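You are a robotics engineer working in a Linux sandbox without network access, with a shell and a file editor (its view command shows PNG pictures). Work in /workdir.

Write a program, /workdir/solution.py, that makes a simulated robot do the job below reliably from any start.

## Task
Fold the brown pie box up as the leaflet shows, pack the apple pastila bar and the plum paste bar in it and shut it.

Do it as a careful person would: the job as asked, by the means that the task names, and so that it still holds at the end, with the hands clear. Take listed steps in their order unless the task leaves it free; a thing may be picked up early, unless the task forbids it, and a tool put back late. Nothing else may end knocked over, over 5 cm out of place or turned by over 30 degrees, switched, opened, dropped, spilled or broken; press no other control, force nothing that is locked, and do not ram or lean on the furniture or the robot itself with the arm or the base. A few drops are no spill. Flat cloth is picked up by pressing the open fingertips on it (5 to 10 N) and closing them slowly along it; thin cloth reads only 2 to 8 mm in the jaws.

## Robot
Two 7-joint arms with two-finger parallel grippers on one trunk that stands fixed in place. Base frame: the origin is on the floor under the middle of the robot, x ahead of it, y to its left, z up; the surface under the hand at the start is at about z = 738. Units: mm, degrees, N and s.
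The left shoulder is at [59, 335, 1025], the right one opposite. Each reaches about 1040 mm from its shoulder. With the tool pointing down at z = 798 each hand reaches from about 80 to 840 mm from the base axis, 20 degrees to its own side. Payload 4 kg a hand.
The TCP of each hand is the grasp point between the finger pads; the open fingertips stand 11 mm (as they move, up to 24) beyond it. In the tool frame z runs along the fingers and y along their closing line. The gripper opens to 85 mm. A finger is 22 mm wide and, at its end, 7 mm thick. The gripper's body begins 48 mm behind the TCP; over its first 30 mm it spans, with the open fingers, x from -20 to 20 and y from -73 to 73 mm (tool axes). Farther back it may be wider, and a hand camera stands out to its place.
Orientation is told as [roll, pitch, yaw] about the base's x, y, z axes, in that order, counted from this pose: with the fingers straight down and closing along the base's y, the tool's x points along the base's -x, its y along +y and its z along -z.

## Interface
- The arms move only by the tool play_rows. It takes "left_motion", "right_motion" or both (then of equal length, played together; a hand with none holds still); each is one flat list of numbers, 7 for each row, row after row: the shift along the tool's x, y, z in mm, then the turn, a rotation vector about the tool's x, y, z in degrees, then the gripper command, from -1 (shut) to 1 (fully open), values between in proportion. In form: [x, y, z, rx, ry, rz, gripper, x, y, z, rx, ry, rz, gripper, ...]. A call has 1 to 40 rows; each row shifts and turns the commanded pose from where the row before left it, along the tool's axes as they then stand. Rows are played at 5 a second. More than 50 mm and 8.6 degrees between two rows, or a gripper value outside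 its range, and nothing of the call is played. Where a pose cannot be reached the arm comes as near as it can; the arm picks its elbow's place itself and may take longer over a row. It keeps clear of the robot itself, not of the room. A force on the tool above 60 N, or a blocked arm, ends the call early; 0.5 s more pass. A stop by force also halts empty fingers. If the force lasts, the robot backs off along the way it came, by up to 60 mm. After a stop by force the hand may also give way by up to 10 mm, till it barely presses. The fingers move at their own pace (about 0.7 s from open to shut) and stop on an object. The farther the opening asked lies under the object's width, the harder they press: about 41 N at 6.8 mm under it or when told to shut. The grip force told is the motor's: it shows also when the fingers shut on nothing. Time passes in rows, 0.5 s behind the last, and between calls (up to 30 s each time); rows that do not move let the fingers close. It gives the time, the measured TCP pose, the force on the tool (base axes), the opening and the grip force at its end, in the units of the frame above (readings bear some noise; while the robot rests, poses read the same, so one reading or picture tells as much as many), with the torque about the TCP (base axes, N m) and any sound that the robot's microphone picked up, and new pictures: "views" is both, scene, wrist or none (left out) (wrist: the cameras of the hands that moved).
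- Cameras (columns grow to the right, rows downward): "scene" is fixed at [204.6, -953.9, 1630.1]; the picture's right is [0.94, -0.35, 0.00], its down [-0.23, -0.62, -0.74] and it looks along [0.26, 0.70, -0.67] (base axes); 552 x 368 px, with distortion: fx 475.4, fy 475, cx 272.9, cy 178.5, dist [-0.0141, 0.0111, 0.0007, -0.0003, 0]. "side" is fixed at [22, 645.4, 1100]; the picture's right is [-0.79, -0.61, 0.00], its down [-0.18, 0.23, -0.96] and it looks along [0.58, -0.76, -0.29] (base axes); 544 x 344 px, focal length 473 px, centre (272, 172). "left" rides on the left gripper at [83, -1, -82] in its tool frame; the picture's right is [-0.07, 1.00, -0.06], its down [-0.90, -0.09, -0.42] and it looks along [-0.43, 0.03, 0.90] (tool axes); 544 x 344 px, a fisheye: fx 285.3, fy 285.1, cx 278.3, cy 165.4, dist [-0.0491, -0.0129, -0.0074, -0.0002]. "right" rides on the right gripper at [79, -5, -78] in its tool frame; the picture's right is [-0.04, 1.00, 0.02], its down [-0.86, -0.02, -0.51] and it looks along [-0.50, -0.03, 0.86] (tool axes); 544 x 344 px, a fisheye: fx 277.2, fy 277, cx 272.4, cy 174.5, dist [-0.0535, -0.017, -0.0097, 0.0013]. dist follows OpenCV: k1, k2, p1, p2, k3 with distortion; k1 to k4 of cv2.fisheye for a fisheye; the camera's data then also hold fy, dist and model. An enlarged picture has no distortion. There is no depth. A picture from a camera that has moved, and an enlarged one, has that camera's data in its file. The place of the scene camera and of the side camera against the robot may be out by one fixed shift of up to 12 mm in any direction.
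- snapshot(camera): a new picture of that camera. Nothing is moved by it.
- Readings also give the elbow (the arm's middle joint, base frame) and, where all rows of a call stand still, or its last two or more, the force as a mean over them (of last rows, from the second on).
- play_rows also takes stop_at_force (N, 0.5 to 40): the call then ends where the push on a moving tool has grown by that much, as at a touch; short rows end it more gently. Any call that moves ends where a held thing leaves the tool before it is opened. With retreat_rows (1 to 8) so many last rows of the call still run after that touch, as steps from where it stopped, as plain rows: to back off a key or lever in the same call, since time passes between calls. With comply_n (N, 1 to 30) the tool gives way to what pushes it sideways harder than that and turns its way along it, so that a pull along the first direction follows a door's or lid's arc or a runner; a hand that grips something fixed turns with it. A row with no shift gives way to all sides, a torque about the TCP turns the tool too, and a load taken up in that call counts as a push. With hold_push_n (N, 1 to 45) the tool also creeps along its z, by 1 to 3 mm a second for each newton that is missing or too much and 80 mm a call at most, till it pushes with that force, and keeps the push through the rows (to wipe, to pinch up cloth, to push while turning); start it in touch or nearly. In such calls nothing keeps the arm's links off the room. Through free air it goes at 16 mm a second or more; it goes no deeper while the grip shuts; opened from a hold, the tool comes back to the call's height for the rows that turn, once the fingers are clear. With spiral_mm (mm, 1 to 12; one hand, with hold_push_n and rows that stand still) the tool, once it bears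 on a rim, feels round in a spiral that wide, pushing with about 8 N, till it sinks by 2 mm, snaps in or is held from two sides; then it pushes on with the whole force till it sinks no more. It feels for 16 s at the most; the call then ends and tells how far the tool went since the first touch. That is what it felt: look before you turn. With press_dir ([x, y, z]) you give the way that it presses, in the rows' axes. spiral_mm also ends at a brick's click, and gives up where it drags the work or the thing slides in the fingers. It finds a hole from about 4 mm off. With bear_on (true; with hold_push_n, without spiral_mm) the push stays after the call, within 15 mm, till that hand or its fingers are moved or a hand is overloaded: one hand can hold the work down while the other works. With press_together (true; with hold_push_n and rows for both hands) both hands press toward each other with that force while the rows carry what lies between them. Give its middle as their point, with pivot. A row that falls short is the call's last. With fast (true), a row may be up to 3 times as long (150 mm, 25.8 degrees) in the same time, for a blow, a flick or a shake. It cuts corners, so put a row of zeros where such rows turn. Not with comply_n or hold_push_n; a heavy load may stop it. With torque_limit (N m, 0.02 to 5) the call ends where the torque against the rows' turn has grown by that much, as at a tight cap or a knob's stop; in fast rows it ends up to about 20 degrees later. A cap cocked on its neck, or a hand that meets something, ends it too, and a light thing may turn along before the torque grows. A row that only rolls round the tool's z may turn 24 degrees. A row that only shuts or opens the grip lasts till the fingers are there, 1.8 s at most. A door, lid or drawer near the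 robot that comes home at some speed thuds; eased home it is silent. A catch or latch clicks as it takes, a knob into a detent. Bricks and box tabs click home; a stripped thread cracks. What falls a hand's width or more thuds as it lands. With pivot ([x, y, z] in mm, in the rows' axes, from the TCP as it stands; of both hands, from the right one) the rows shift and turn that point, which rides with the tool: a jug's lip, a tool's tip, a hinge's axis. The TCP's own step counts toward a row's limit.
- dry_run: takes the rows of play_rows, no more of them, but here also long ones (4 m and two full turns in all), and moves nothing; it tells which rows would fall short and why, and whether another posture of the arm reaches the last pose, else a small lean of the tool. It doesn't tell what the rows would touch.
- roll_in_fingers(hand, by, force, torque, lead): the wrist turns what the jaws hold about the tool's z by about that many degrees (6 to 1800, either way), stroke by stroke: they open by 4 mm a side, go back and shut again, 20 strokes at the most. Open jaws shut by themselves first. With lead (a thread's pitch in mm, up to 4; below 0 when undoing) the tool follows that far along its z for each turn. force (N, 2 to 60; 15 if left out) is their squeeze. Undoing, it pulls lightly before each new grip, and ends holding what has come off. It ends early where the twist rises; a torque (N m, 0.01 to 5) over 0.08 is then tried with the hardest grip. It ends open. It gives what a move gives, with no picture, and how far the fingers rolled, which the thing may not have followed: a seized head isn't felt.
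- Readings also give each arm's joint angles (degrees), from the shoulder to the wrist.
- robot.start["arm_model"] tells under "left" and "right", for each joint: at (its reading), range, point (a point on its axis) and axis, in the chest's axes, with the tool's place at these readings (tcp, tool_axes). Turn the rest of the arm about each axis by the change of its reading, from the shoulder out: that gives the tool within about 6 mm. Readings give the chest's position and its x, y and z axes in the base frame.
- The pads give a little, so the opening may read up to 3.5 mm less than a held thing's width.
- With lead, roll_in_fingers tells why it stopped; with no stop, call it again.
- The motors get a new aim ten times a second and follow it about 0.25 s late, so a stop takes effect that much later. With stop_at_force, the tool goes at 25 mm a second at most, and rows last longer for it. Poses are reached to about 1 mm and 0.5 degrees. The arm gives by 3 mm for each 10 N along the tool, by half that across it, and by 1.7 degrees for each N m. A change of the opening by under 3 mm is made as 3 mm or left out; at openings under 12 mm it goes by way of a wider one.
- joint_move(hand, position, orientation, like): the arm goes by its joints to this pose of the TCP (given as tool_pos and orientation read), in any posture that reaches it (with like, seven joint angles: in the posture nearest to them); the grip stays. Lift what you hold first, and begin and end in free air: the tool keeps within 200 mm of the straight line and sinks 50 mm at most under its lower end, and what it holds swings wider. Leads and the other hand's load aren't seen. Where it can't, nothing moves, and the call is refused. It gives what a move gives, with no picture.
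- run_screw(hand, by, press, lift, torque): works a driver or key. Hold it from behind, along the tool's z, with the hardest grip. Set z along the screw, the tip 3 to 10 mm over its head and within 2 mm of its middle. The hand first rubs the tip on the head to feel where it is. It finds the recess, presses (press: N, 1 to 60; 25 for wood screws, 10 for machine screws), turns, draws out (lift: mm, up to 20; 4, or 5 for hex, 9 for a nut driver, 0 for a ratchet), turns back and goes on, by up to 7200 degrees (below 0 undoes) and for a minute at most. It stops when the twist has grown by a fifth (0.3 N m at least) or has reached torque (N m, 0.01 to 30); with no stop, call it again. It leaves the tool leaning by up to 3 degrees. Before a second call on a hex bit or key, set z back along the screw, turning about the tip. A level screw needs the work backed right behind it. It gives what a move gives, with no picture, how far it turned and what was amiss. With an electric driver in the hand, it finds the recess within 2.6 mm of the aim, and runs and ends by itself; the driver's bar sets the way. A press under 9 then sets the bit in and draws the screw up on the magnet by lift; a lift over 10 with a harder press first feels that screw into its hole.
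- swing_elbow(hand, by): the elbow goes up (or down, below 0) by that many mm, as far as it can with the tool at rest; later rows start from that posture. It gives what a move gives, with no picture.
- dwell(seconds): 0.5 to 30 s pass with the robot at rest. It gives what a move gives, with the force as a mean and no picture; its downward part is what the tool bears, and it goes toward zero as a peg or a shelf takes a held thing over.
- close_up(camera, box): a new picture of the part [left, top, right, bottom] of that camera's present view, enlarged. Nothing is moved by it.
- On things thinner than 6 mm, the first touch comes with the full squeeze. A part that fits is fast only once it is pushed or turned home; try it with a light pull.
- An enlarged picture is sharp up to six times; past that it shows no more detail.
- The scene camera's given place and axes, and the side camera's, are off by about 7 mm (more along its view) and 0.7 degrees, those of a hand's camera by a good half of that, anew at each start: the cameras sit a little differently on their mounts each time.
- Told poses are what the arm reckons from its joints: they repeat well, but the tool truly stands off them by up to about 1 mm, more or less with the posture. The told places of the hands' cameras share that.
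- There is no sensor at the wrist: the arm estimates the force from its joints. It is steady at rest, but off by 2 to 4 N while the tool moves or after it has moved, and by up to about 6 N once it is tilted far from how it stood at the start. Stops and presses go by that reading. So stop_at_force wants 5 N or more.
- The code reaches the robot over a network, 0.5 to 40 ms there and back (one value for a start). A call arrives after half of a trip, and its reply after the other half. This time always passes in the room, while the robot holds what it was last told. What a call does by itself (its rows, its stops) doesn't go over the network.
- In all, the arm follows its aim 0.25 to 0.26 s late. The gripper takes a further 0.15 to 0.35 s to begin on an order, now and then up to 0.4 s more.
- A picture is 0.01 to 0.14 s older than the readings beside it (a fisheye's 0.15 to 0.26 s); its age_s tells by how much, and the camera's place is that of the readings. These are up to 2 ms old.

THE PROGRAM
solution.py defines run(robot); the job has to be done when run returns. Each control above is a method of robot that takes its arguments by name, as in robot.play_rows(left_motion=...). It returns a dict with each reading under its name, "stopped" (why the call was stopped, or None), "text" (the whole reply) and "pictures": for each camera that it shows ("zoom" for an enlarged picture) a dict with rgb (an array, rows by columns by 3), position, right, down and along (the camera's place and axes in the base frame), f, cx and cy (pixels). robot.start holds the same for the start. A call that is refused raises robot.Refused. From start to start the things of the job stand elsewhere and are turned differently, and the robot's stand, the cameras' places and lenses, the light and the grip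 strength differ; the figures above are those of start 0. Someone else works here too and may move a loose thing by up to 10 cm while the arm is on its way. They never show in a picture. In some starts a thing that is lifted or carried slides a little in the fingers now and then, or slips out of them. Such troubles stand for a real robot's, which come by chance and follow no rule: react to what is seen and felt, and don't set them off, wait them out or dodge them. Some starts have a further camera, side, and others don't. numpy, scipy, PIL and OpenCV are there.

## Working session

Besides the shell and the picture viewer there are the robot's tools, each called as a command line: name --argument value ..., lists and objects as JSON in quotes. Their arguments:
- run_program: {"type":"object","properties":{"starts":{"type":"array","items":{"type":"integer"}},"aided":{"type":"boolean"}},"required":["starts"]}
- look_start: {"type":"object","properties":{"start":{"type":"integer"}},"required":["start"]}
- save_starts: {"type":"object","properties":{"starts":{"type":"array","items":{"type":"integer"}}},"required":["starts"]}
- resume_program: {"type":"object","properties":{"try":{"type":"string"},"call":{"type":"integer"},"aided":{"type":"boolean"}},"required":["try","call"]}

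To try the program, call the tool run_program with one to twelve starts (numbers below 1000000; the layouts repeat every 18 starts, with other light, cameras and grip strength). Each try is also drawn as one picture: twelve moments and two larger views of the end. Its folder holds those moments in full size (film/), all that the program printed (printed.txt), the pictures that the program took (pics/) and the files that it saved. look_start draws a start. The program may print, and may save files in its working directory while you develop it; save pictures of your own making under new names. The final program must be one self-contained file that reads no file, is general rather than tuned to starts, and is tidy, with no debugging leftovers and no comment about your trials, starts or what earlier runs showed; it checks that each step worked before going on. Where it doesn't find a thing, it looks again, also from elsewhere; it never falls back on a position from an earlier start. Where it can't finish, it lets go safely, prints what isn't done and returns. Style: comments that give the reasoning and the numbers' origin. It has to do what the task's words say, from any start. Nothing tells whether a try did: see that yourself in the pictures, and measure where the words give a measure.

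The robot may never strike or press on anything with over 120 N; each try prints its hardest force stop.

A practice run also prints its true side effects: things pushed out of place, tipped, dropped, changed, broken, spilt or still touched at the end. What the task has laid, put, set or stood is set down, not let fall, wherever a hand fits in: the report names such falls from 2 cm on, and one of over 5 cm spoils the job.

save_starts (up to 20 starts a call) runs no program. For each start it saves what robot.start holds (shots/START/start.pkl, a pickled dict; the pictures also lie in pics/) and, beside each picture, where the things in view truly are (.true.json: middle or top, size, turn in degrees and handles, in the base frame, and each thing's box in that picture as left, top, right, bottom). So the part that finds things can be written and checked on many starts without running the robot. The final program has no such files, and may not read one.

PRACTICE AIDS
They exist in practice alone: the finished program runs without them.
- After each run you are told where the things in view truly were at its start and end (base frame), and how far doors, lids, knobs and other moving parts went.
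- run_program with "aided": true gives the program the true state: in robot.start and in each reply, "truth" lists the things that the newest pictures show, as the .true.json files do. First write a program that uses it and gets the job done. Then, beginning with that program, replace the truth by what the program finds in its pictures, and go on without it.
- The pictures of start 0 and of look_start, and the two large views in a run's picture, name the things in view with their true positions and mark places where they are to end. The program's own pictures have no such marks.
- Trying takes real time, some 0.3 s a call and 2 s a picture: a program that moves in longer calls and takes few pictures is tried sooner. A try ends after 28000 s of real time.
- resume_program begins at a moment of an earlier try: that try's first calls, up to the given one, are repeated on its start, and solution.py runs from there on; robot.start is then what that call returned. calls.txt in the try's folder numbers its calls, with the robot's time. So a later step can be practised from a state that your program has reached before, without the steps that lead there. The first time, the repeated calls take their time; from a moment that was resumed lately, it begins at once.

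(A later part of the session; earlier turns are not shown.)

run_program --starts '[135,136,137,138,139,140,141,142,143]'

```text
start 135: the program ran to its end; ended at 833 s after 265 calls; force stops 0; side effects: none; picture: runs/106_start135/film.png
truly, at the start (base frame, mm): brown pie box middle [623.0, -236.0, 747.0], turned 172.0 degrees; apple pastila bar middle [591.0, 150.0, 764.0], turned 125.0 degrees; brown pie box inside top [623.0, -237.0, 748.0], turned 172.0 degrees; plum paste bar middle [558.0, 79.0, 764.0], turned -57.0 degrees; sweets board middle [577.0, 118.0, 751.0], turned 48.0 degrees; brown pie box right side middle [519.0, -221.0, 747.0], turned to -0.0 degrees (shut 90.0, open 0.0); brown pie box right back ear middle [505.0, -315.0, 747.0], turned to 0.0 degrees (shut 90.0, open 0.0); brown pie box right front ear middle [533.0, -122.0, 747.0], turned to -0.0 degrees (shut 90.0, open 0.0); brown pie box back wall middle [610.0, -331.0, 747.0], turned to -0.0 degrees (shut 90.0, open 0.0); brown pie box front wall middle [637.0, -140.0, 747.0], turned to -0.0 degrees (shut 90.0, open 0.0); brown pie box right lid wing middle [502.0, -410.0, 747.0], turned to 0.0 degrees (shut 90.0, open 0.0); brown pie box wall top middle [641.0, -113.0, 747.0], turned to -0.0 degrees (shut 90.0, open 0.0); brown pie box inner wall middle [645.0, -87.0, 747.0], turned to 0.0 degrees (shut 90.0, open 0.0); brown pie box lid middle [597.0, -421.0, 747.0], turned to 0.0 degrees (shut 90.0, open 0.0); brown pie box left side middle [728.0, -251.0, 747.0], turned to -0.0 degrees (shut 90.0, open 0.0); brown pie box left back ear middle [715.0, -345.0, 747.0], turned to 0.0 degrees (shut 90.0, open 0.0)
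truly, at the end (base frame, mm): brown pie box middle [549.0, -163.0, 747.0], turned 168.0 degrees; apple pastila bar middle [558.0, -131.0, 759.0], turned 167.0 degrees; brown pie box inside top [549.0, -164.0, 748.0], turned 168.0 degrees; plum paste bar middle [546.0, -190.0, 759.0], turned -12.0 degrees; brown pie box back wall middle [533.0, -234.0, 771.0], turned to 87.5 degrees (shut 90.0, open 0.0); brown pie box right back ear middle [481.0, -218.0, 771.0], turned to 89.4 degrees (shut 90.0, open 0.0); brown pie box left back ear middle [588.0, -242.0, 771.0], turned to 89.4 degrees (shut 90.0, open 0.0); orange t-shirt middle [645.0, -697.0, 777.0], its own corners (two of the hem, then the upper outer ends) [[652.0, -776.0, 747.0], [641.0, -704.0, 746.0], [742.0, -645.0, 746.0], [570.0, -754.0, 746.0]], the middle of its top edge [665.0, -612.0, 750.0], 21% lying open; brown pie box lid middle [548.0, -170.0, 793.0], turned to 94.0 degrees (shut 90.0, open 0.0); sweets board middle [577.0, 118.0, 751.0], turned 48.0 degrees; brown pie box right lid wing middle [474.0, -151.0, 775.0], turned to 94.7 degrees (shut 90.0, open 0.0); brown pie box right side middle [469.0, -145.0, 771.0], turned to 89.8 degrees (shut 90.0, open 0.0); brown pie box left lid wing middle [622.0, -183.0, 775.0], turned to 94.6 degrees (shut 90.0, open 0.0); brown pie box left side middle [629.0, -180.0, 771.0], turned to 89.8 degrees (shut 90.0, open 0.0)
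truly, parts that move: brown pie box right side turns from 90 (shut) to 0 (open) degrees: -0 at the start, -0 to 161.5 on the way, 89.8 at the end; brown pie box right back ear turns from 90 (shut) to 0 (open) degrees: 0 at the start, -78.9 to 149.7 on the way, 89.4 at the end; brown pie box right front ear turns from 90 (shut) to 0 (open) degrees: -0 at the start, -78.9 to 149.4 on the way, 89.6 at the end; brown pie box back wall turns from 90 (shut) to 0 (open) degrees: -0 at the start, -1.3 to 90.5 on the way, 87.5 at the end; brown pie box front wall turns from 90 (shut) to 0 (open) degrees: -0 at the start, -0.1 to 90.5 on the way, 89.4 at the end; brown pie box right lid wing turns from 90 (shut) to 0 (open) degrees: 0 at the start, 0 to 172 on the way, 94.7 at the end; brown pie box wall top turns from 90 (shut) to 0 (open) degrees: -0 at the start, -0.3 to 97.2 on the way, 92.5 at the end; brown pie box inner wall turns from 90 (shut) to 0 (open) degrees: 0 at the start, 0 to 108.8 on the way, 86.6 at the end
The box is folded, packed and shut.

start 136: the program ran to its end; ended at 832 s after 262 calls; force stops 0; side effects: none; picture: runs/106_start136/film.png
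truly, at the start (base frame, mm): brown pie box middle [566.0, -242.0, 739.0], turned -169.0 degrees; apple pastila bar middle [437.0, 100.0, 756.0], turned 84.0 degrees; brown pie box inside top [566.0, -244.0, 740.0], turned -169.0 degrees; plum paste bar middle [523.0, 112.0, 756.0], turned 97.0 degrees; sweets board middle [486.0, 105.0, 743.0], turned 173.0 degrees; brown pie box right back ear middle [477.0, -365.0, 739.0], turned to 0.0 degrees (shut 90.0, open 0.0); brown pie box back wall middle [586.0, -346.0, 739.0], turned to -0.0 degrees (shut 90.0, open 0.0); brown pie box right lid wing middle [508.0, -467.0, 739.0], turned to 0.0 degrees (shut 90.0, open 0.0); brown pie box right side middle [457.0, -264.0, 739.0], turned to -0.0 degrees (shut 90.0, open 0.0); brown pie box lid middle [605.0, -445.0, 739.0], turned to 0.0 degrees (shut 90.0, open 0.0); brown pie box left back ear middle [694.0, -322.0, 739.0], turned to 0.0 degrees (shut 90.0, open 0.0); brown pie box left lid wing middle [704.0, -429.0, 739.0], turned to 0.0 degrees (shut 90.0, open 0.0); brown pie box lid flap middle [624.0, -538.0, 739.0], turned to 0.0 degrees (shut 90.0, open 0.0); brown pie box left side middle [675.0, -221.0, 739.0], turned to -0.0 degrees (shut 90.0, open 0.0); brown pie box right front ear middle [437.0, -161.0, 739.0], turned to -0.0 degrees (shut 90.0, open 0.0); brown pie box inner wall middle [533.0, -76.0, 739.0], turned to 0.0 degrees (shut 90.0, open 0.0)
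truly, at the end (base frame, mm): brown pie box middle [572.0, -138.0, 739.0], turned 168.0 degrees; apple pastila bar middle [581.0, -101.0, 751.0], turned 166.0 degrees; brown pie box inside top [572.0, -140.0, 740.0], turned 168.0 degrees; plum paste bar middle [567.0, -160.0, 751.0], turned 167.0 degrees; brown pie box right back ear middle [504.0, -199.0, 768.0], turned to 89.5 degrees (shut 90.0, open 0.0); brown pie box back wall middle [555.0, -214.0, 768.0], turned to 87.9 degrees (shut 90.0, open 0.0); sweets board middle [486.0, 105.0, 743.0], turned 173.0 degrees; brown pie box left back ear middle [608.0, -221.0, 768.0], turned to 89.5 degrees (shut 90.0, open 0.0); orange t-shirt middle [665.0, -699.0, 769.0], its own corners (two of the hem, then the upper outer ends) [[676.0, -778.0, 739.0], [661.0, -706.0, 739.0], [759.0, -642.0, 739.0], [593.0, -760.0, 739.0]], the middle of its top edge [680.0, -614.0, 742.0], 21% lying open; brown pie box lid middle [570.0, -145.0, 795.0], turned to 93.3 degrees (shut 90.0, open 0.0); brown pie box right lid wing middle [497.0, -126.0, 773.0], turned to 95.5 degrees (shut 90.0, open 0.0); brown pie box right side middle [491.0, -120.0, 768.0], turned to 89.7 degrees (shut 90.0, open 0.0)
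truly, parts that move: brown pie box right back ear turns from 90 (shut) to 0 (open) degrees: 0 at the start, -78.9 to 150.1 on the way, 89.5 at the end; brown pie box back wall turns from 90 (shut) to 0 (open) degrees: -0 at the start, -2 to 90.4 on the way, 87.9 at the end; brown pie box right lid wing turns from 90 (shut) to 0 (open) degrees: 0 at the start, -0.2 to 172 on the way, 95.5 at the end; brown pie box right side turns from 90 (shut) to 0 (open) degrees: -0 at the start, -0 to 161.8 on the way, 89.7 at the end; brown pie box lid turns from 90 (shut) to 0 (open) degrees: 0 at the start, -1.9 to 93.3 on the way, 93.3 at the end; brown pie box left back ear turns from 90 (shut) to 0 (open) degrees: 0 at the start, -78.3 to 149.7 on the way, 89.5 at the end; brown pie box left lid wing turns from 90 (shut) to 0 (open) degrees: 0 at the start, -0.3 to 172 on the way, 95.7 at the end; brown pie box lid flap turns from 90 (shut) to 0 (open) degrees: 0 at the start, -1.4 to 104.2 on the way, 86.5 at the end
The box is folded, packed and shut.

start 137: the program ran to its end; ended at 798 s after 253 calls; force stops 0; side effects: none; picture: runs/106_start137/film.png
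truly, at the start (base frame, mm): brown pie box middle [439.0, -225.0, 738.0], turned 171.0 degrees; apple pastila bar middle [596.0, 134.0, 755.0], turned -102.0 degrees; brown pie box inside top [439.0, -226.0, 739.0], turned 171.0 degrees; plum paste bar middle [671.0, 180.0, 755.0], turned 88.0 degrees; brown pie box left side middle [544.0, -242.0, 738.0], turned to -0.0 degrees (shut 90.0, open 0.0); brown pie box back wall middle [423.0, -323.0, 738.0], turned to -0.0 degrees (shut 90.0, open 0.0); brown pie box left back ear middle [528.0, -337.0, 738.0], turned to 0.0 degrees (shut 90.0, open 0.0); brown pie box front wall middle [455.0, -126.0, 738.0], turned to -0.0 degrees (shut 90.0, open 0.0); brown pie box left front ear middle [559.0, -145.0, 738.0], turned to -0.0 degrees (shut 90.0, open 0.0); brown pie box wall top middle [460.0, -95.0, 738.0], turned to -0.0 degrees (shut 90.0, open 0.0); brown pie box right side middle [334.0, -208.0, 738.0], turned to -0.0 degrees (shut 90.0, open 0.0); brown pie box inner wall middle [465.0, -64.0, 738.0], turned to -0.0 degrees (shut 90.0, open 0.0); brown pie box right back ear middle [319.0, -303.0, 738.0], turned to 0.0 degrees (shut 90.0, open 0.0); brown pie box right front ear middle [350.0, -111.0, 738.0], turned to -0.0 degrees (shut 90.0, open 0.0); brown pie box lid middle [408.0, -416.0, 738.0], turned to -0.0 degrees (shut 90.0, open 0.0); brown pie box left lid wing middle [501.0, -434.0, 738.0], turned to 0.0 degrees (shut 90.0, open 0.0)
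truly, at the end (base frame, mm): brown pie box middle [539.0, -124.0, 738.0], turned 166.0 degrees; apple pastila bar middle [546.0, -93.0, 750.0], turned -15.0 degrees; brown pie box inside top [538.0, -125.0, 739.0], turned 166.0 degrees; plum paste bar middle [533.0, -151.0, 750.0], turned 167.0 degrees; orange t-shirt middle [543.0, -716.0, 768.0], its own corners (two of the hem, then the upper outer ends) [[542.0, -795.0, 738.0], [538.0, -723.0, 738.0], [644.0, -674.0, 737.0], [462.0, -765.0, 737.0]], the middle of its top edge [571.0, -634.0, 741.0], 21% lying open; brown pie box back wall middle [522.0, -194.0, 766.0], turned to 87.8 degrees (shut 90.0, open 0.0); brown pie box right back ear middle [476.0, -178.0, 766.0], turned to 89.5 degrees (shut 90.0, open 0.0); brown pie box left back ear middle [570.0, -201.0, 766.0], turned to 89.5 degrees (shut 90.0, open 0.0); sweets board middle [633.0, 161.0, 742.0], turned -178.0 degrees; brown pie box lid middle [537.0, -131.0, 794.0], turned to 92.6 degrees (shut 90.0, open 0.0)
truly, parts that move: brown pie box left side turns from 90 (shut) to 0 (open) degrees: -0 at the start, -0 to 161.4 on the way, 89.6 at the end; brown pie box back wall turns from 90 (shut) to 0 (open) degrees: -0 at the start, -1.6 to 90.4 on the way, 87.8 at the end; brown pie box left back ear turns from 90 (shut) to 0 (open) degrees: 0 at the start, -78.7 to 150.1 on the way, 89.5 at the end; brown pie box front wall turns from 90 (shut) to 0 (open) degrees: -0 at the start, -0.9 to 90.5 on the way, 89.5 at the end; brown pie box left front ear turns from 90 (shut) to 0 (open) degrees: -0 at the start, -78.8 to 150.2 on the way, 89.6 at the end; brown pie box wall top turns from 90 (shut) to 0 (open) degrees: -0 at the start, -0.2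 to 93.5 on the way, 88.6 at the end; brown pie box right side turns from 90 (shut) to 0 (open) degrees: -0 at the start, -0 to 161.7 on the way, 89.6 at the end; brown pie box inner wall turns from 90 (shut) to 0 (open) degrees: -0 at the start, -0 to 131.1 on the way, 90.7 at the end
The box is folded, packed and shut.

start 138: the program ran to its end; ended at 849 s after 269 calls; force stops 0; side effects: none; picture: runs/106_start138/film.png
truly, at the start (base frame, mm): brown pie box middle [581.0, -277.0, 746.0], turned -179.0 degrees; apple pastila bar middle [510.0, 108.0, 764.0], turned -141.0 degrees; brown pie box inside top [581.0, -279.0, 748.0], turned -179.0 degrees; plum paste bar middle [471.0, 164.0, 764.0], turned 43.0 degrees; brown pie box right back ear middle [480.0, -389.0, 746.0], turned to 0.0 degrees (shut 90.0, open 0.0); brown pie box right lid wing middle [493.0, -497.0, 746.0], turned to 0.0 degrees (shut 90.0, open 0.0); brown pie box back wall middle [584.0, -387.0, 746.0], turned to -0.0 degrees (shut 90.0, open 0.0); brown pie box right side middle [477.0, -280.0, 746.0], turned to -0.0 degrees (shut 90.0, open 0.0); brown pie box lid middle [587.0, -492.0, 746.0], turned to 0.0 degrees (shut 90.0, open 0.0); sweets board middle [510.0, 133.0, 751.0], turned 135.0 degrees; brown pie box left back ear middle [688.0, -384.0, 746.0], turned to 0.0 degrees (shut 90.0, open 0.0); brown pie box lid flap middle [589.0, -592.0, 746.0], turned to 0.0 degrees (shut 90.0, open 0.0); brown pie box left lid wing middle [681.0, -492.0, 746.0], turned to 0.0 degrees (shut 90.0, open 0.0); brown pie box right front ear middle [474.0, -169.0, 746.0], turned to -0.0 degrees (shut 90.0, open 0.0); brown pie box left side middle [686.0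, -274.0, 746.0], turned to -0.0 degrees (shut 90.0, open 0.0); brown pie box front wall middle [578.0, -167.0, 746.0], turned to -0.0 degrees (shut 90.0, open 0.0)
truly, at the end (base frame, mm): brown pie box middle [545.0, -122.0, 746.0], turned 166.0 degrees; apple pastila bar middle [557.0, -81.0, 758.0], turned 166.0 degrees; brown pie box inside top [544.0, -124.0, 748.0], turned 166.0 degrees; plum paste bar middle [540.0, -141.0, 758.0], turned -14.0 degrees; sweets board middle [510.0, 133.0, 751.0], turned 135.0 degrees; brown pie box back wall middle [524.0, -204.0, 772.0], turned to 87.5 degrees (shut 90.0, open 0.0); brown pie box right back ear middle [476.0, -188.0, 772.0], turned to 89.5 degrees (shut 90.0, open 0.0); brown pie box left back ear middle [573.0, -213.0, 772.0], turned to 89.5 degrees (shut 90.0, open 0.0); orange t-shirt middle [635.0, -712.0, 776.0], its own corners (two of the hem, then the upper outer ends) [[646.0, -791.0, 746.0], [632.0, -719.0, 746.0], [729.0, -655.0, 746.0], [563.0, -773.0, 746.0]], the middle of its top edge [651.0, -627.0, 750.0], 21% lying open; brown pie box lid middle [543.0, -129.0, 799.0], turned to 92.0 degrees (shut 90.0, open 0.0)
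truly, parts that move: brown pie box right back ear turns from 90 (shut) to 0 (open) degrees: 0 at the start, -78.9 to 149.7 on the way, 89.5 at the end; brown pie box right lid wing turns from 90 (shut) to 0 (open) degrees: 0 at the start, -0.6 to 172 on the way, 95 at the end; brown pie box back wall turns from 90 (shut) to 0 (open) degrees: -0 at the start, -2 to 90.5 on the way, 87.5 at the end; brown pie box right side turns from 90 (shut) to 0 (open) degrees: -0 at the start, -0 to 161.3 on the way, 89.7 at the end; brown pie box lid turns from 90 (shut) to 0 (open) degrees: 0 at the start, -2.3 to 92 on the way, 92 at the end; brown pie box left back ear turns from 90 (shut) to 0 (open) degrees: 0 at the start, -77.1 to 149.7 on the way, 89.5 at the end; brown pie box lid flap turns from 90 (shut) to 0 (open) degrees: 0 at the start, -1.4 to 102.1 on the way, 87.6 at the end; brown pie box left lid wing turns from 90 (shut) to 0 (open) degrees: 0 at the start, 0 to 172 on the way, 94.9 at the end
The box is folded, packed and shut.

start 139: the program ran to its end; ended at 826 s after 259 calls; force stops 0; side effects: none; picture: runs/106_start139/film.png
truly, at the start (base frame, mm): brown pie box middle [580.0, -178.0, 732.0], turned 175.0 degrees; apple pastila bar middle [453.0, 117.0, 750.0], turned -24.0 degrees; brown pie box inside top [580.0, -180.0, 733.0], turned 175.0 degrees; plum paste bar middle [504.0, 201.0, 750.0], turned -17.0 degrees; brown pie box back wall middle [570.0, -285.0, 732.0], turned to -0.0 degrees (shut 90.0, open 0.0); sweets board middle [475.0, 161.0, 736.0], turned -116.0 degrees; brown pie box lid middle [561.0, -386.0, 732.0], turned to 0.0 degrees (shut 90.0, open 0.0); brown pie box right back ear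 middle [466.0, -274.0, 732.0], turned to 0.0 degrees (shut 90.0, open 0.0); brown pie box right lid wing middle [467.0, -381.0, 732.0], turned to 0.0 degrees (shut 90.0, open 0.0); brown pie box left back ear middle [674.0, -294.0, 732.0], turned to 0.0 degrees (shut 90.0, open 0.0); brown pie box left lid wing middle [654.0, -398.0, 732.0], turned to 0.0 degrees (shut 90.0, open 0.0); brown pie box right side middle [476.0, -168.0, 732.0], turned to -0.0 degrees (shut 90.0, open 0.0); brown pie box inner wall middle [595.0, -15.0, 732.0], turned to -0.0 degrees (shut 90.0, open 0.0); brown pie box left side middle [685.0, -187.0, 732.0], turned to -0.0 degrees (shut 90.0, open 0.0); brown pie box lid flap middle [552.0, -483.0, 732.0], turned to 0.0 degrees (shut 90.0, open 0.0); brown pie box wall top middle [593.0, -43.0, 732.0], turned to -0.0 degrees (shut 90.0, open 0.0)
truly, at the end (base frame, mm): brown pie box middle [541.0, -123.0, 732.0], turned 166.0 degrees; apple pastila bar middle [553.0, -84.0, 744.0], turned -14.0 degrees; brown pie box inside top [540.0, -125.0, 733.0], turned 166.0 degrees; plum paste bar middle [537.0, -142.0, 744.0], turned -13.0 degrees; orange t-shirt middle [572.0, -682.0, 762.0], its own corners (two of the hem, then the upper outer ends) [[574.0, -761.0, 732.0], [568.0, -689.0, 732.0], [672.0, -636.0, 731.0], [493.0, -734.0, 731.0]], the middle of its top edge [597.0, -599.0, 735.0], 21% lying open; sweets board middle [475.0, 161.0, 736.0], turned -116.0 degrees; brown pie box back wall middle [521.0, -204.0, 757.0], turned to 87.5 degrees (shut 90.0, open 0.0); brown pie box right back ear middle [471.0, -188.0, 757.0], turned to 89.4 degrees (shut 90.0, open 0.0); brown pie box left back ear middle [572.0, -213.0, 757.0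], turned to 89.4 degrees (shut 90.0, open 0.0); brown pie box lid middle [539.0, -130.0, 780.0], turned to 93.2 degrees (shut 90.0, open 0.0)
truly, parts that move: brown pie box back wall turns from 90 (shut) to 0 (open) degrees: -0 at the start, -1.9 to 90.5 on the way, 87.5 at the end; brown pie box lid turns from 90 (shut) to 0 (open) degrees: 0 at the start, -2.1 to 93.2 on the way, 93.2 at the end; brown pie box right back ear turns from 90 (shut) to 0 (open) degrees: 0 at the start, -78.9 to 150.2 on the way, 89.4 at the end; brown pie box right lid wing turns from 90 (shut) to 0 (open) degrees: 0 at the start, -0.6 to 172 on the way, 94.7 at the end; brown pie box left back ear turns from 90 (shut) to 0 (open) degrees: 0 at the start, -77.7 to 149.7 on the way, 89.4 at the end; brown pie box left lid wing turns from 90 (shut) to 0 (open) degrees: 0 at the start, 0 to 172 on the way, 94.6 at the end; brown pie box right side turns from 90 (shut) to 0 (open) degrees: -0 at the start, -0 to 161.4 on the way, 89.9 at the end; brown pie box inner wall turns from 90 (shut) to 0 (open) degrees: -0 at the start, -0 to 109.2 on the way, 88.2 at the end
The box is folded, packed and shut.

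start 140: the program ran to its end; ended at 797 s after 252 calls; force stops 0; side effects: none; picture: runs/106_start140/film.png
truly, at the start (base frame, mm): brown pie box middle [465.0, -145.0, 733.0], turned -177.0 degrees; apple pastila bar middle [591.0, 164.0, 751.0], turned 171.0 degrees; brown pie box inside top [465.0, -147.0, 734.0], turned -177.0 degrees; plum paste bar middle [569.0, 105.0, 751.0], turned 171.0 degrees; sweets board middle [575.0, 145.0, 737.0], turned 81.0 degrees; brown pie box back wall middle [471.0, -247.0, 733.0], turned to -0.0 degrees (shut 90.0, open 0.0); brown pie box lid middle [476.0, -343.0, 733.0], turned to 0.0 degrees (shut 90.0, open 0.0); brown pie box inner wall middle [456.0, 19.0, 733.0], turned to 0.0 degrees (shut 90.0, open 0.0); brown pie box right back ear middle [364.0, -250.0, 733.0], turned to 0.0 degrees (shut 90.0, open 0.0); brown pie box right lid wing middle [381.0, -351.0, 733.0], turned to 0.0 degrees (shut 90.0, open 0.0); brown pie box left back ear middle [577.0, -238.0, 733.0], turned to 0.0 degrees (shut 90.0, open 0.0); brown pie box left lid wing middle [572.0, -341.0, 733.0], turned to 0.0 degrees (shut 90.0, open 0.0); brown pie box wall top middle [458.0, -12.0, 733.0], turned to -0.0 degrees (shut 90.0, open 0.0); brown pie box lid flap middle [481.0, -434.0, 733.0], turned to 0.0 degrees (shut 90.0, open 0.0); brown pie box left front ear middle [566.0, -40.0, 733.0], turned to -0.0 degrees (shut 90.0, open 0.0); brown pie box right side middle [358.0, -151.0, 733.0], turned to -0.0 degrees (shut 90.0, open 0.0)
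truly, at the end (base frame, mm): brown pie box middle [537.0, -127.0, 733.0], turned 167.0 degrees; apple pastila bar middle [548.0, -94.0, 745.0], turned 165.0 degrees; brown pie box inside top [537.0, -128.0, 734.0], turned 167.0 degrees; plum paste bar middle [532.0, -152.0, 745.0], turned 166.0 degrees; orange t-shirt middle [526.0, -639.0, 763.0], its own corners (two of the hem, then the upper outer ends) [[527.0, -718.0, 733.0], [522.0, -646.0, 732.0], [627.0, -595.0, 732.0], [447.0, -690.0, 732.0]], the middle of its top edge [553.0, -557.0, 736.0], 21% lying open; brown pie box back wall middle [520.0, -199.0, 761.0], turned to 87.8 degrees (shut 90.0, open 0.0); brown pie box right back ear middle [473.0, -183.0, 761.0], turned to 89.5 degrees (shut 90.0, open 0.0); sweets board middle [575.0, 145.0, 737.0], turned 81.0 degrees; brown pie box left back ear middle [569.0, -206.0, 761.0], turned to 89.5 degrees (shut 90.0, open 0.0); brown pie box lid middle [535.0, -134.0, 789.0], turned to 92.6 degrees (shut 90.0, open 0.0)
truly, parts that move: brown pie box back wall turns from 90 (shut) to 0 (open) degrees: -0 at the start, -1.8 to 90.5 on the way, 87.8 at the end; brown pie box lid turns from 90 (shut) to 0 (open) degrees: 0 at the start, -2 to 92.6 on the way, 92.6 at the end; brown pie box inner wall turns from 90 (shut) to 0 (open) degrees: 0 at the start, 0 to 128.3 on the way, 89.7 at the end; brown pie box right back ear turns from 90 (shut) to 0 (open) degrees: 0 at the start, -78.9 to 149.7 on the way, 89.5 at the end; brown pie box right lid wing turns from 90 (shut) to 0 (open) degrees: 0 at the start, -0.1 to 172 on the way, 95.5 at the end; brown pie box left back ear turns from 90 (shut) to 0 (open) degrees: 0 at the start, -78.8 to 150 on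 the way, 89.5 at the end; brown pie box left lid wing turns from 90 (shut) to 0 (open) degrees: 0 at the start, 0 to 172 on the way, 95.5 at the end; brown pie box wall top turns from 90 (shut) to 0 (open) degrees: -0 at the start, -0.2 to 93.7 on the way, 89.5 at the end
The box is folded, packed and shut.

start 141: the program ran to its end; ended at 790 s after 253 calls; force stops 0; side effects: none; picture: runs/106_start141/film.png
truly, at the start (base frame, mm): brown pie box middle [539.0, -218.0, 738.0], turned 171.0 degrees; apple pastila bar middle [565.0, 52.0, 756.0], turned -23.0 degrees; brown pie box inside top [539.0, -220.0, 739.0], turned 171.0 degrees; plum paste bar middle [605.0, 100.0, 756.0], turned -28.0 degrees; sweets board middle [578.0, 77.0, 742.0], turned -121.0 degrees; brown pie box back wall middle [524.0, -317.0, 738.0], turned to -0.0 degrees (shut 90.0, open 0.0); pie box leaflet middle [753.0, -323.0, 869.0], turned -103.0 degrees; brown pie box left back ear middle [621.0, -332.0, 738.0], turned to 0.0 degrees (shut 90.0, open 0.0); brown pie box left side middle [636.0, -233.0, 738.0], turned to -0.0 degrees (shut 90.0, open 0.0); brown pie box right back ear middle [427.0, -302.0, 738.0], turned to 0.0 degrees (shut 90.0, open 0.0); brown pie box lid middle [509.0, -411.0, 738.0], turned to 0.0 degrees (shut 90.0, open 0.0); brown pie box right side middle [442.0, -203.0, 738.0], turned to -0.0 degrees (shut 90.0, open 0.0); brown pie box left lid wing middle [595.0, -428.0, 738.0], turned to 0.0 degrees (shut 90.0, open 0.0); brown pie box front wall middle [555.0, -119.0, 738.0], turned to -0.0 degrees (shut 90.0, open 0.0); brown pie box inner wall middle [564.0, -62.0, 738.0], turned to -0.0 degrees (shut 90.0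, open 0.0); brown pie box right lid wing middle [422.0, -401.0, 738.0], turned to 0.0 degrees (shut 90.0, open 0.0)
truly, at the end (base frame, mm): brown pie box middle [512.0, -178.0, 738.0], turned 168.0 degrees; apple pastila bar middle [522.0, -142.0, 750.0], turned -13.0 degrees; brown pie box inside top [511.0, -179.0, 739.0], turned 168.0 degrees; plum paste bar middle [507.0, -201.0, 750.0], turned -13.0 degrees; brown pie box back wall middle [495.0, -252.0, 764.0], turned to 87.6 degrees (shut 90.0, open 0.0); orange t-shirt middle [509.0, -710.0, 768.0], its own corners (two of the hem, then the upper outer ends) [[505.0, -789.0, 738.0], [504.0, -717.0, 738.0], [612.0, -671.0, 737.0], [427.0, -756.0, 737.0]], the middle of its top edge [540.0, -629.0, 741.0], 21% lying open; brown pie box right back ear middle [453.0, -238.0, 764.0], turned to 89.5 degrees (shut 90.0, open 0.0); brown pie box left back ear middle [539.0, -257.0, 764.0], turned to 89.5 degrees (shut 90.0, open 0.0); brown pie box lid middle [510.0, -185.0, 788.0], turned to 92.9 degrees (shut 90.0, open 0.0); brown pie box right lid wing middle [446.0, -168.0, 769.0], turned to 94.8 degrees (shut 90.0, open 0.0); brown pie box left lid wing middle [576.0, -196.0, 769.0], turned to 94.7 degrees (shut 90.0, open 0.0); pie box leaflet middle [756.0, -324.0, 869.0], turned -103.0 degrees; brown pie box right side middle [441.0, -162.0, 764.0], turned to 89.7 degrees (shut 90.0, open 0.0); brown pie box left side middle [583.0, -194.0, 764.0], turned to 89.7 degrees (shut 90.0, open 0.0); sweets board middle [578.0, 77.0, 742.0], turned -121.0 degrees
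truly, parts that move: brown pie box back wall turns from 90 (shut) to 0 (open) degrees: -0 at the start, -1.5 to 90.5 on the way, 87.6 at the end; brown pie box left back ear turns from 90 (shut) to 0 (open) degrees: 0 at the start, -77.8 to 150.1 on the way, 89.5 at the end; brown pie box left side turns from 90 (shut) to 0 (open) degrees: -0 at the start, -0 to 160.9 on the way, 89.7 at the end; brown pie box right back ear turns from 90 (shut) to 0 (open) degrees: 0 at the start, -78.9 to 150.4 on the way, 89.5 at the end; brown pie box lid turns from 90 (shut) to 0 (open) degrees: 0 at the start, -3.3 to 92.9 on the way, 92.9 at the end; brown pie box right side turns from 90 (shut) to 0 (open) degrees: -0 at the start, -0 to 161.4 on the way, 89.7 at the end; brown pie box left lid wing turns from 90 (shut) to 0 (open) degrees: 0 at the start, 0 to 172 on the way, 94.7 at the end; brown pie box front wall turns from 90 (shut) to 0 (open) degrees: -0 at the start, -0.3 to 90.6 on the way, 89.4 at the end
The box is folded, packed and shut.

start 142: the program ran to its end; ended at 784 s after 251 calls; force stops 0; side effects: none; picture: runs/106_start142/film.png
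truly, at the start (base frame, mm): brown pie box middle [550.0, -223.0, 742.0], turned 166.0 degrees; apple pastila bar middle [498.0, 128.0, 761.0], turned 167.0 degrees; brown pie box inside top [550.0, -225.0, 743.0], turned 166.0 degrees; plum paste bar middle [519.0, 204.0, 761.0], turned 170.0 degrees; brown pie box back wall middle [524.0, -333.0, 742.0], turned to -0.0 degrees (shut 90.0, open 0.0); brown pie box left back ear middle [625.0, -354.0, 742.0], turned to 0.0 degrees (shut 90.0, open 0.0); brown pie box right back ear middle [424.0, -306.0, 742.0], turned to 0.0 degrees (shut 90.0, open 0.0); brown pie box lid middle [499.0, -438.0, 742.0], turned to 0.0 degrees (shut 90.0, open 0.0); brown pie box left side middle [651.0, -248.0, 742.0], turned to -0.0 degrees (shut 90.0, open 0.0); brown pie box right side middle [450.0, -199.0, 742.0], turned to -0.0 degrees (shut 90.0, open 0.0); brown pie box left lid wing middle [587.0, -463.0, 742.0], turned to 0.0 degrees (shut 90.0, open 0.0); brown pie box right lid wing middle [408.0, -420.0, 742.0], turned to 0.0 degrees (shut 90.0, open 0.0); sweets board middle [517.0, 166.0, 747.0], turned 75.0 degrees; brown pie box front wall middle [577.0, -114.0, 742.0], turned to -0.0 degrees (shut 90.0, open 0.0); brown pie box lid flap middle [475.0, -538.0, 742.0], turned to 0.0 degrees (shut 90.0, open 0.0); brown pie box left front ear middle [676.0, -142.0, 742.0], turned to -0.0 degrees (shut 90.0, open 0.0)
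truly, at the end (base frame, mm): brown pie box middle [542.0, -123.0, 742.0], turned 166.0 degrees; apple pastila bar middle [555.0, -81.0, 754.0], turned 166.0 degrees; brown pie box inside top [542.0, -125.0, 743.0], turned 166.0 degrees; plum paste bar middle [537.0, -141.0, 754.0], turned 165.0 degrees; orange t-shirt middle [577.0, -657.0, 772.0], its own corners (two of the hem, then the upper outer ends) [[578.0, -737.0, 742.0], [573.0, -664.0, 742.0], [677.0, -612.0, 741.0], [498.0, -709.0, 741.0]], the middle of its top edge [603.0, -575.0, 745.0], 21% lying open; sweets board middle [517.0, 166.0, 747.0], turned 75.0 degrees; brown pie box back wall middle [521.0, -205.0, 771.0], turned to 87.8 degrees (shut 90.0, open 0.0); brown pie box right back ear middle [479.0, -190.0, 771.0], turned to 89.5 degrees (shut 90.0, open 0.0); brown pie box left back ear middle [566.0, -212.0, 771.0], turned to 89.5 degrees (shut 90.0, open 0.0); brown pie box lid middle [540.0, -130.0, 799.0], turned to 92.4 degrees (shut 90.0, open 0.0)
truly, parts that move: brown pie box back wall turns from 90 (shut) to 0 (open) degrees: -0 at the start, -2.5 to 90.4 on the way, 87.8 at the end; brown pie box left back ear turns from 90 (shut) to 0 (open) degrees: 0 at the start, -78.3 to 150.1 on the way, 89.5 at the end; brown pie box right back ear turns from 90 (shut) to 0 (open) degrees: 0 at the start, -78.9 to 150.2 on the way, 89.5 at the end; brown pie box lid turns from 90 (shut) to 0 (open) degrees: 0 at the start, -2 to 92.4 on the way, 92.4 at the end; brown pie box left side turns from 90 (shut) to 0 (open) degrees: -0 at the start, -0 to 161.2 on the way, 89.7 at the end; brown pie box right side turns from 90 (shut) to 0 (open) degrees: -0 at the start, -0 to 161.7 on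 the way, 89.7 at the end; brown pie box left lid wing turns from 90 (shut) to 0 (open) degrees: 0 at the start, 0 to 172 on the way, 95.4 at the end; brown pie box right lid wing turns from 90 (shut) to 0 (open) degrees: 0 at the start, -0.2 to 172 on the way, 95.4 at the end
The box is folded, packed and shut.

start 143: the program ran to its end; ended at 848 s after 264 calls; force stops 0; side effects: none; picture: runs/106_start143/film.png
truly, at the start (base frame, mm): brown pie box middle [511.0, -104.0, 745.0], turned 155.0 degrees; apple pastila bar middle [585.0, 302.0, 763.0], turned 95.0 degrees; brown pie box inside top [511.0, -106.0, 747.0], turned 155.0 degrees; plum paste bar middle [529.0, 240.0, 763.0], turned 95.0 degrees; sweets board middle [556.0, 271.0, 750.0], turned -162.0 degrees; brown pie box right side middle [411.0, -58.0, 745.0], turned to -0.0 degrees (shut 90.0, open 0.0); brown pie box right back ear middle [368.0, -152.0, 745.0], turned to 0.0 degrees (shut 90.0, open 0.0); brown pie box back wall middle [467.0, -201.0, 745.0], turned to -0.0 degrees (shut 90.0, open 0.0); brown pie box right front ear middle [455.0, 37.0, 745.0], turned to -0.0 degrees (shut 90.0, open 0.0); brown pie box front wall middle [555.0, -8.0, 745.0], turned to -0.0 degrees (shut 90.0, open 0.0); brown pie box left side middle [612.0, -150.0, 745.0], turned to -0.0 degrees (shut 90.0, open 0.0); brown pie box wall top middle [569.0, 21.0, 745.0], turned to -0.0 degrees (shut 90.0, open 0.0); brown pie box left back ear middle [569.0, -244.0, 745.0], turned to 0.0 degrees (shut 90.0, open 0.0); brown pie box right lid wing middle [334.0, -254.0, 745.0], turned to 0.0 degrees (shut 90.0, open 0.0); brown pie box lid middle [425.0, -292.0, 745.0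], turned to -0.0 degrees (shut 90.0, open 0.0); brown pie box inner wall middle [582.0, 50.0, 745.0], turned to -0.0 degrees (shut 90.0, open 0.0)
truly, at the end (base frame, mm): brown pie box middle [551.0, -127.0, 745.0], turned 167.0 degrees; apple pastila bar middle [560.0, -90.0, 757.0], turned 167.0 degrees; brown pie box inside top [551.0, -129.0, 747.0], turned 167.0 degrees; plum paste bar middle [545.0, -148.0, 757.0], turned 167.0 degrees; sweets board middle [556.0, 271.0, 750.0], turned -162.0 degrees; orange t-shirt middle [642.0, -574.0, 776.0], its own corners (two of the hem, then the upper outer ends) [[654.0, -652.0, 745.0], [639.0, -581.0, 745.0], [736.0, -516.0, 745.0], [571.0, -636.0, 745.0]], the middle of its top edge [657.0, -489.0, 749.0], 21% lying open; brown pie box back wall middle [534.0, -204.0, 774.0], turned to 87.8 degrees (shut 90.0, open 0.0); brown pie box right back ear middle [484.0, -188.0, 774.0], turned to 89.5 degrees (shut 90.0, open 0.0); brown pie box left back ear middle [586.0, -211.0, 774.0], turned to 89.5 degrees (shut 90.0, open 0.0); brown pie box lid middle [550.0, -134.0, 801.0], turned to 93.0 degrees (shut 90.0, open 0.0); brown pie box right lid wing middle [477.0, -115.0, 779.0], turned to 95.6 degrees (shut 90.0, open 0.0)
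truly, parts that move: brown pie box right side turns from 90 (shut) to 0 (open) degrees: -0 at the start, -0 to 161.8 on the way, 89.7 at the end; brown pie box right back ear turns from 90 (shut) to 0 (open) degrees: 0 at the start, -78.9 to 150.2 on the way, 89.5 at the end; brown pie box back wall turns from 90 (shut) to 0 (open) degrees: -0 at the start, -2 to 90.4 on the way, 87.8 at the end; brown pie box right front ear turns from 90 (shut) to 0 (open) degrees: -0 at the start, -78.9 to 149.9 on the way, 89.6 at the end; brown pie box front wall turns from 90 (shut) to 0 (open) degrees: -0 at the start, -1.6 to 90.5 on the way, 89.5 at the end; brown pie box left side turns from 90 (shut) to 0 (open) degrees: -0 at the start, -0 to 161.5 on the way, 89.7 at the end; brown pie box wall top turns from 90 (shut) to 0 (open) degrees: -0 at the start, -0.2 to 94.5 on the way, 89.8 at the end; brown pie box left back ear turns from 90 (shut) to 0 (open) degrees: 0 at the start, -78.9 to 149.2 on the way, 89.5 at the end
The box is folded, packed and shut.
```

View /workdir/runs/106_start141/film.png

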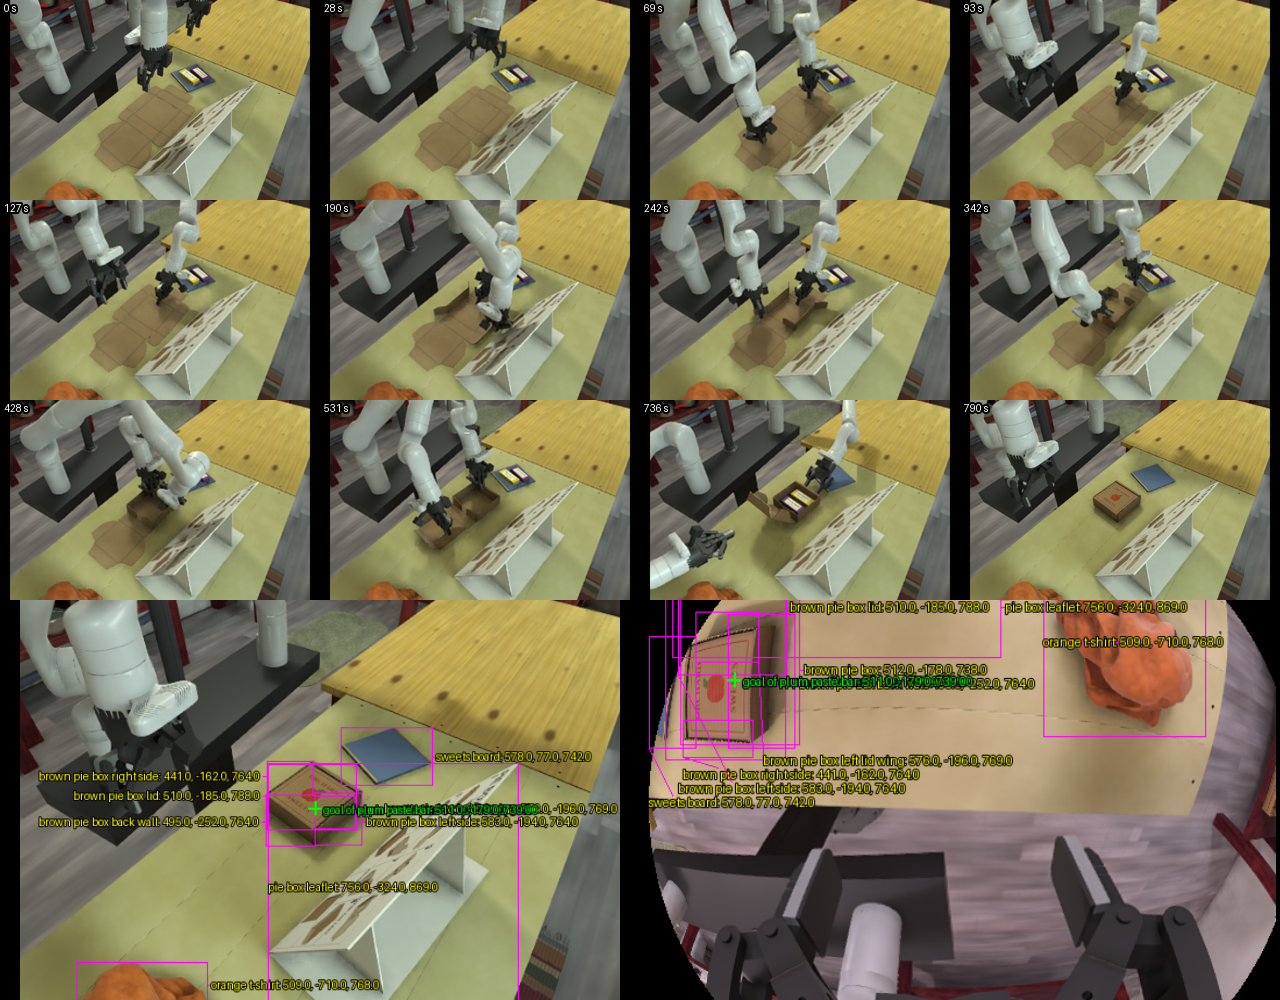

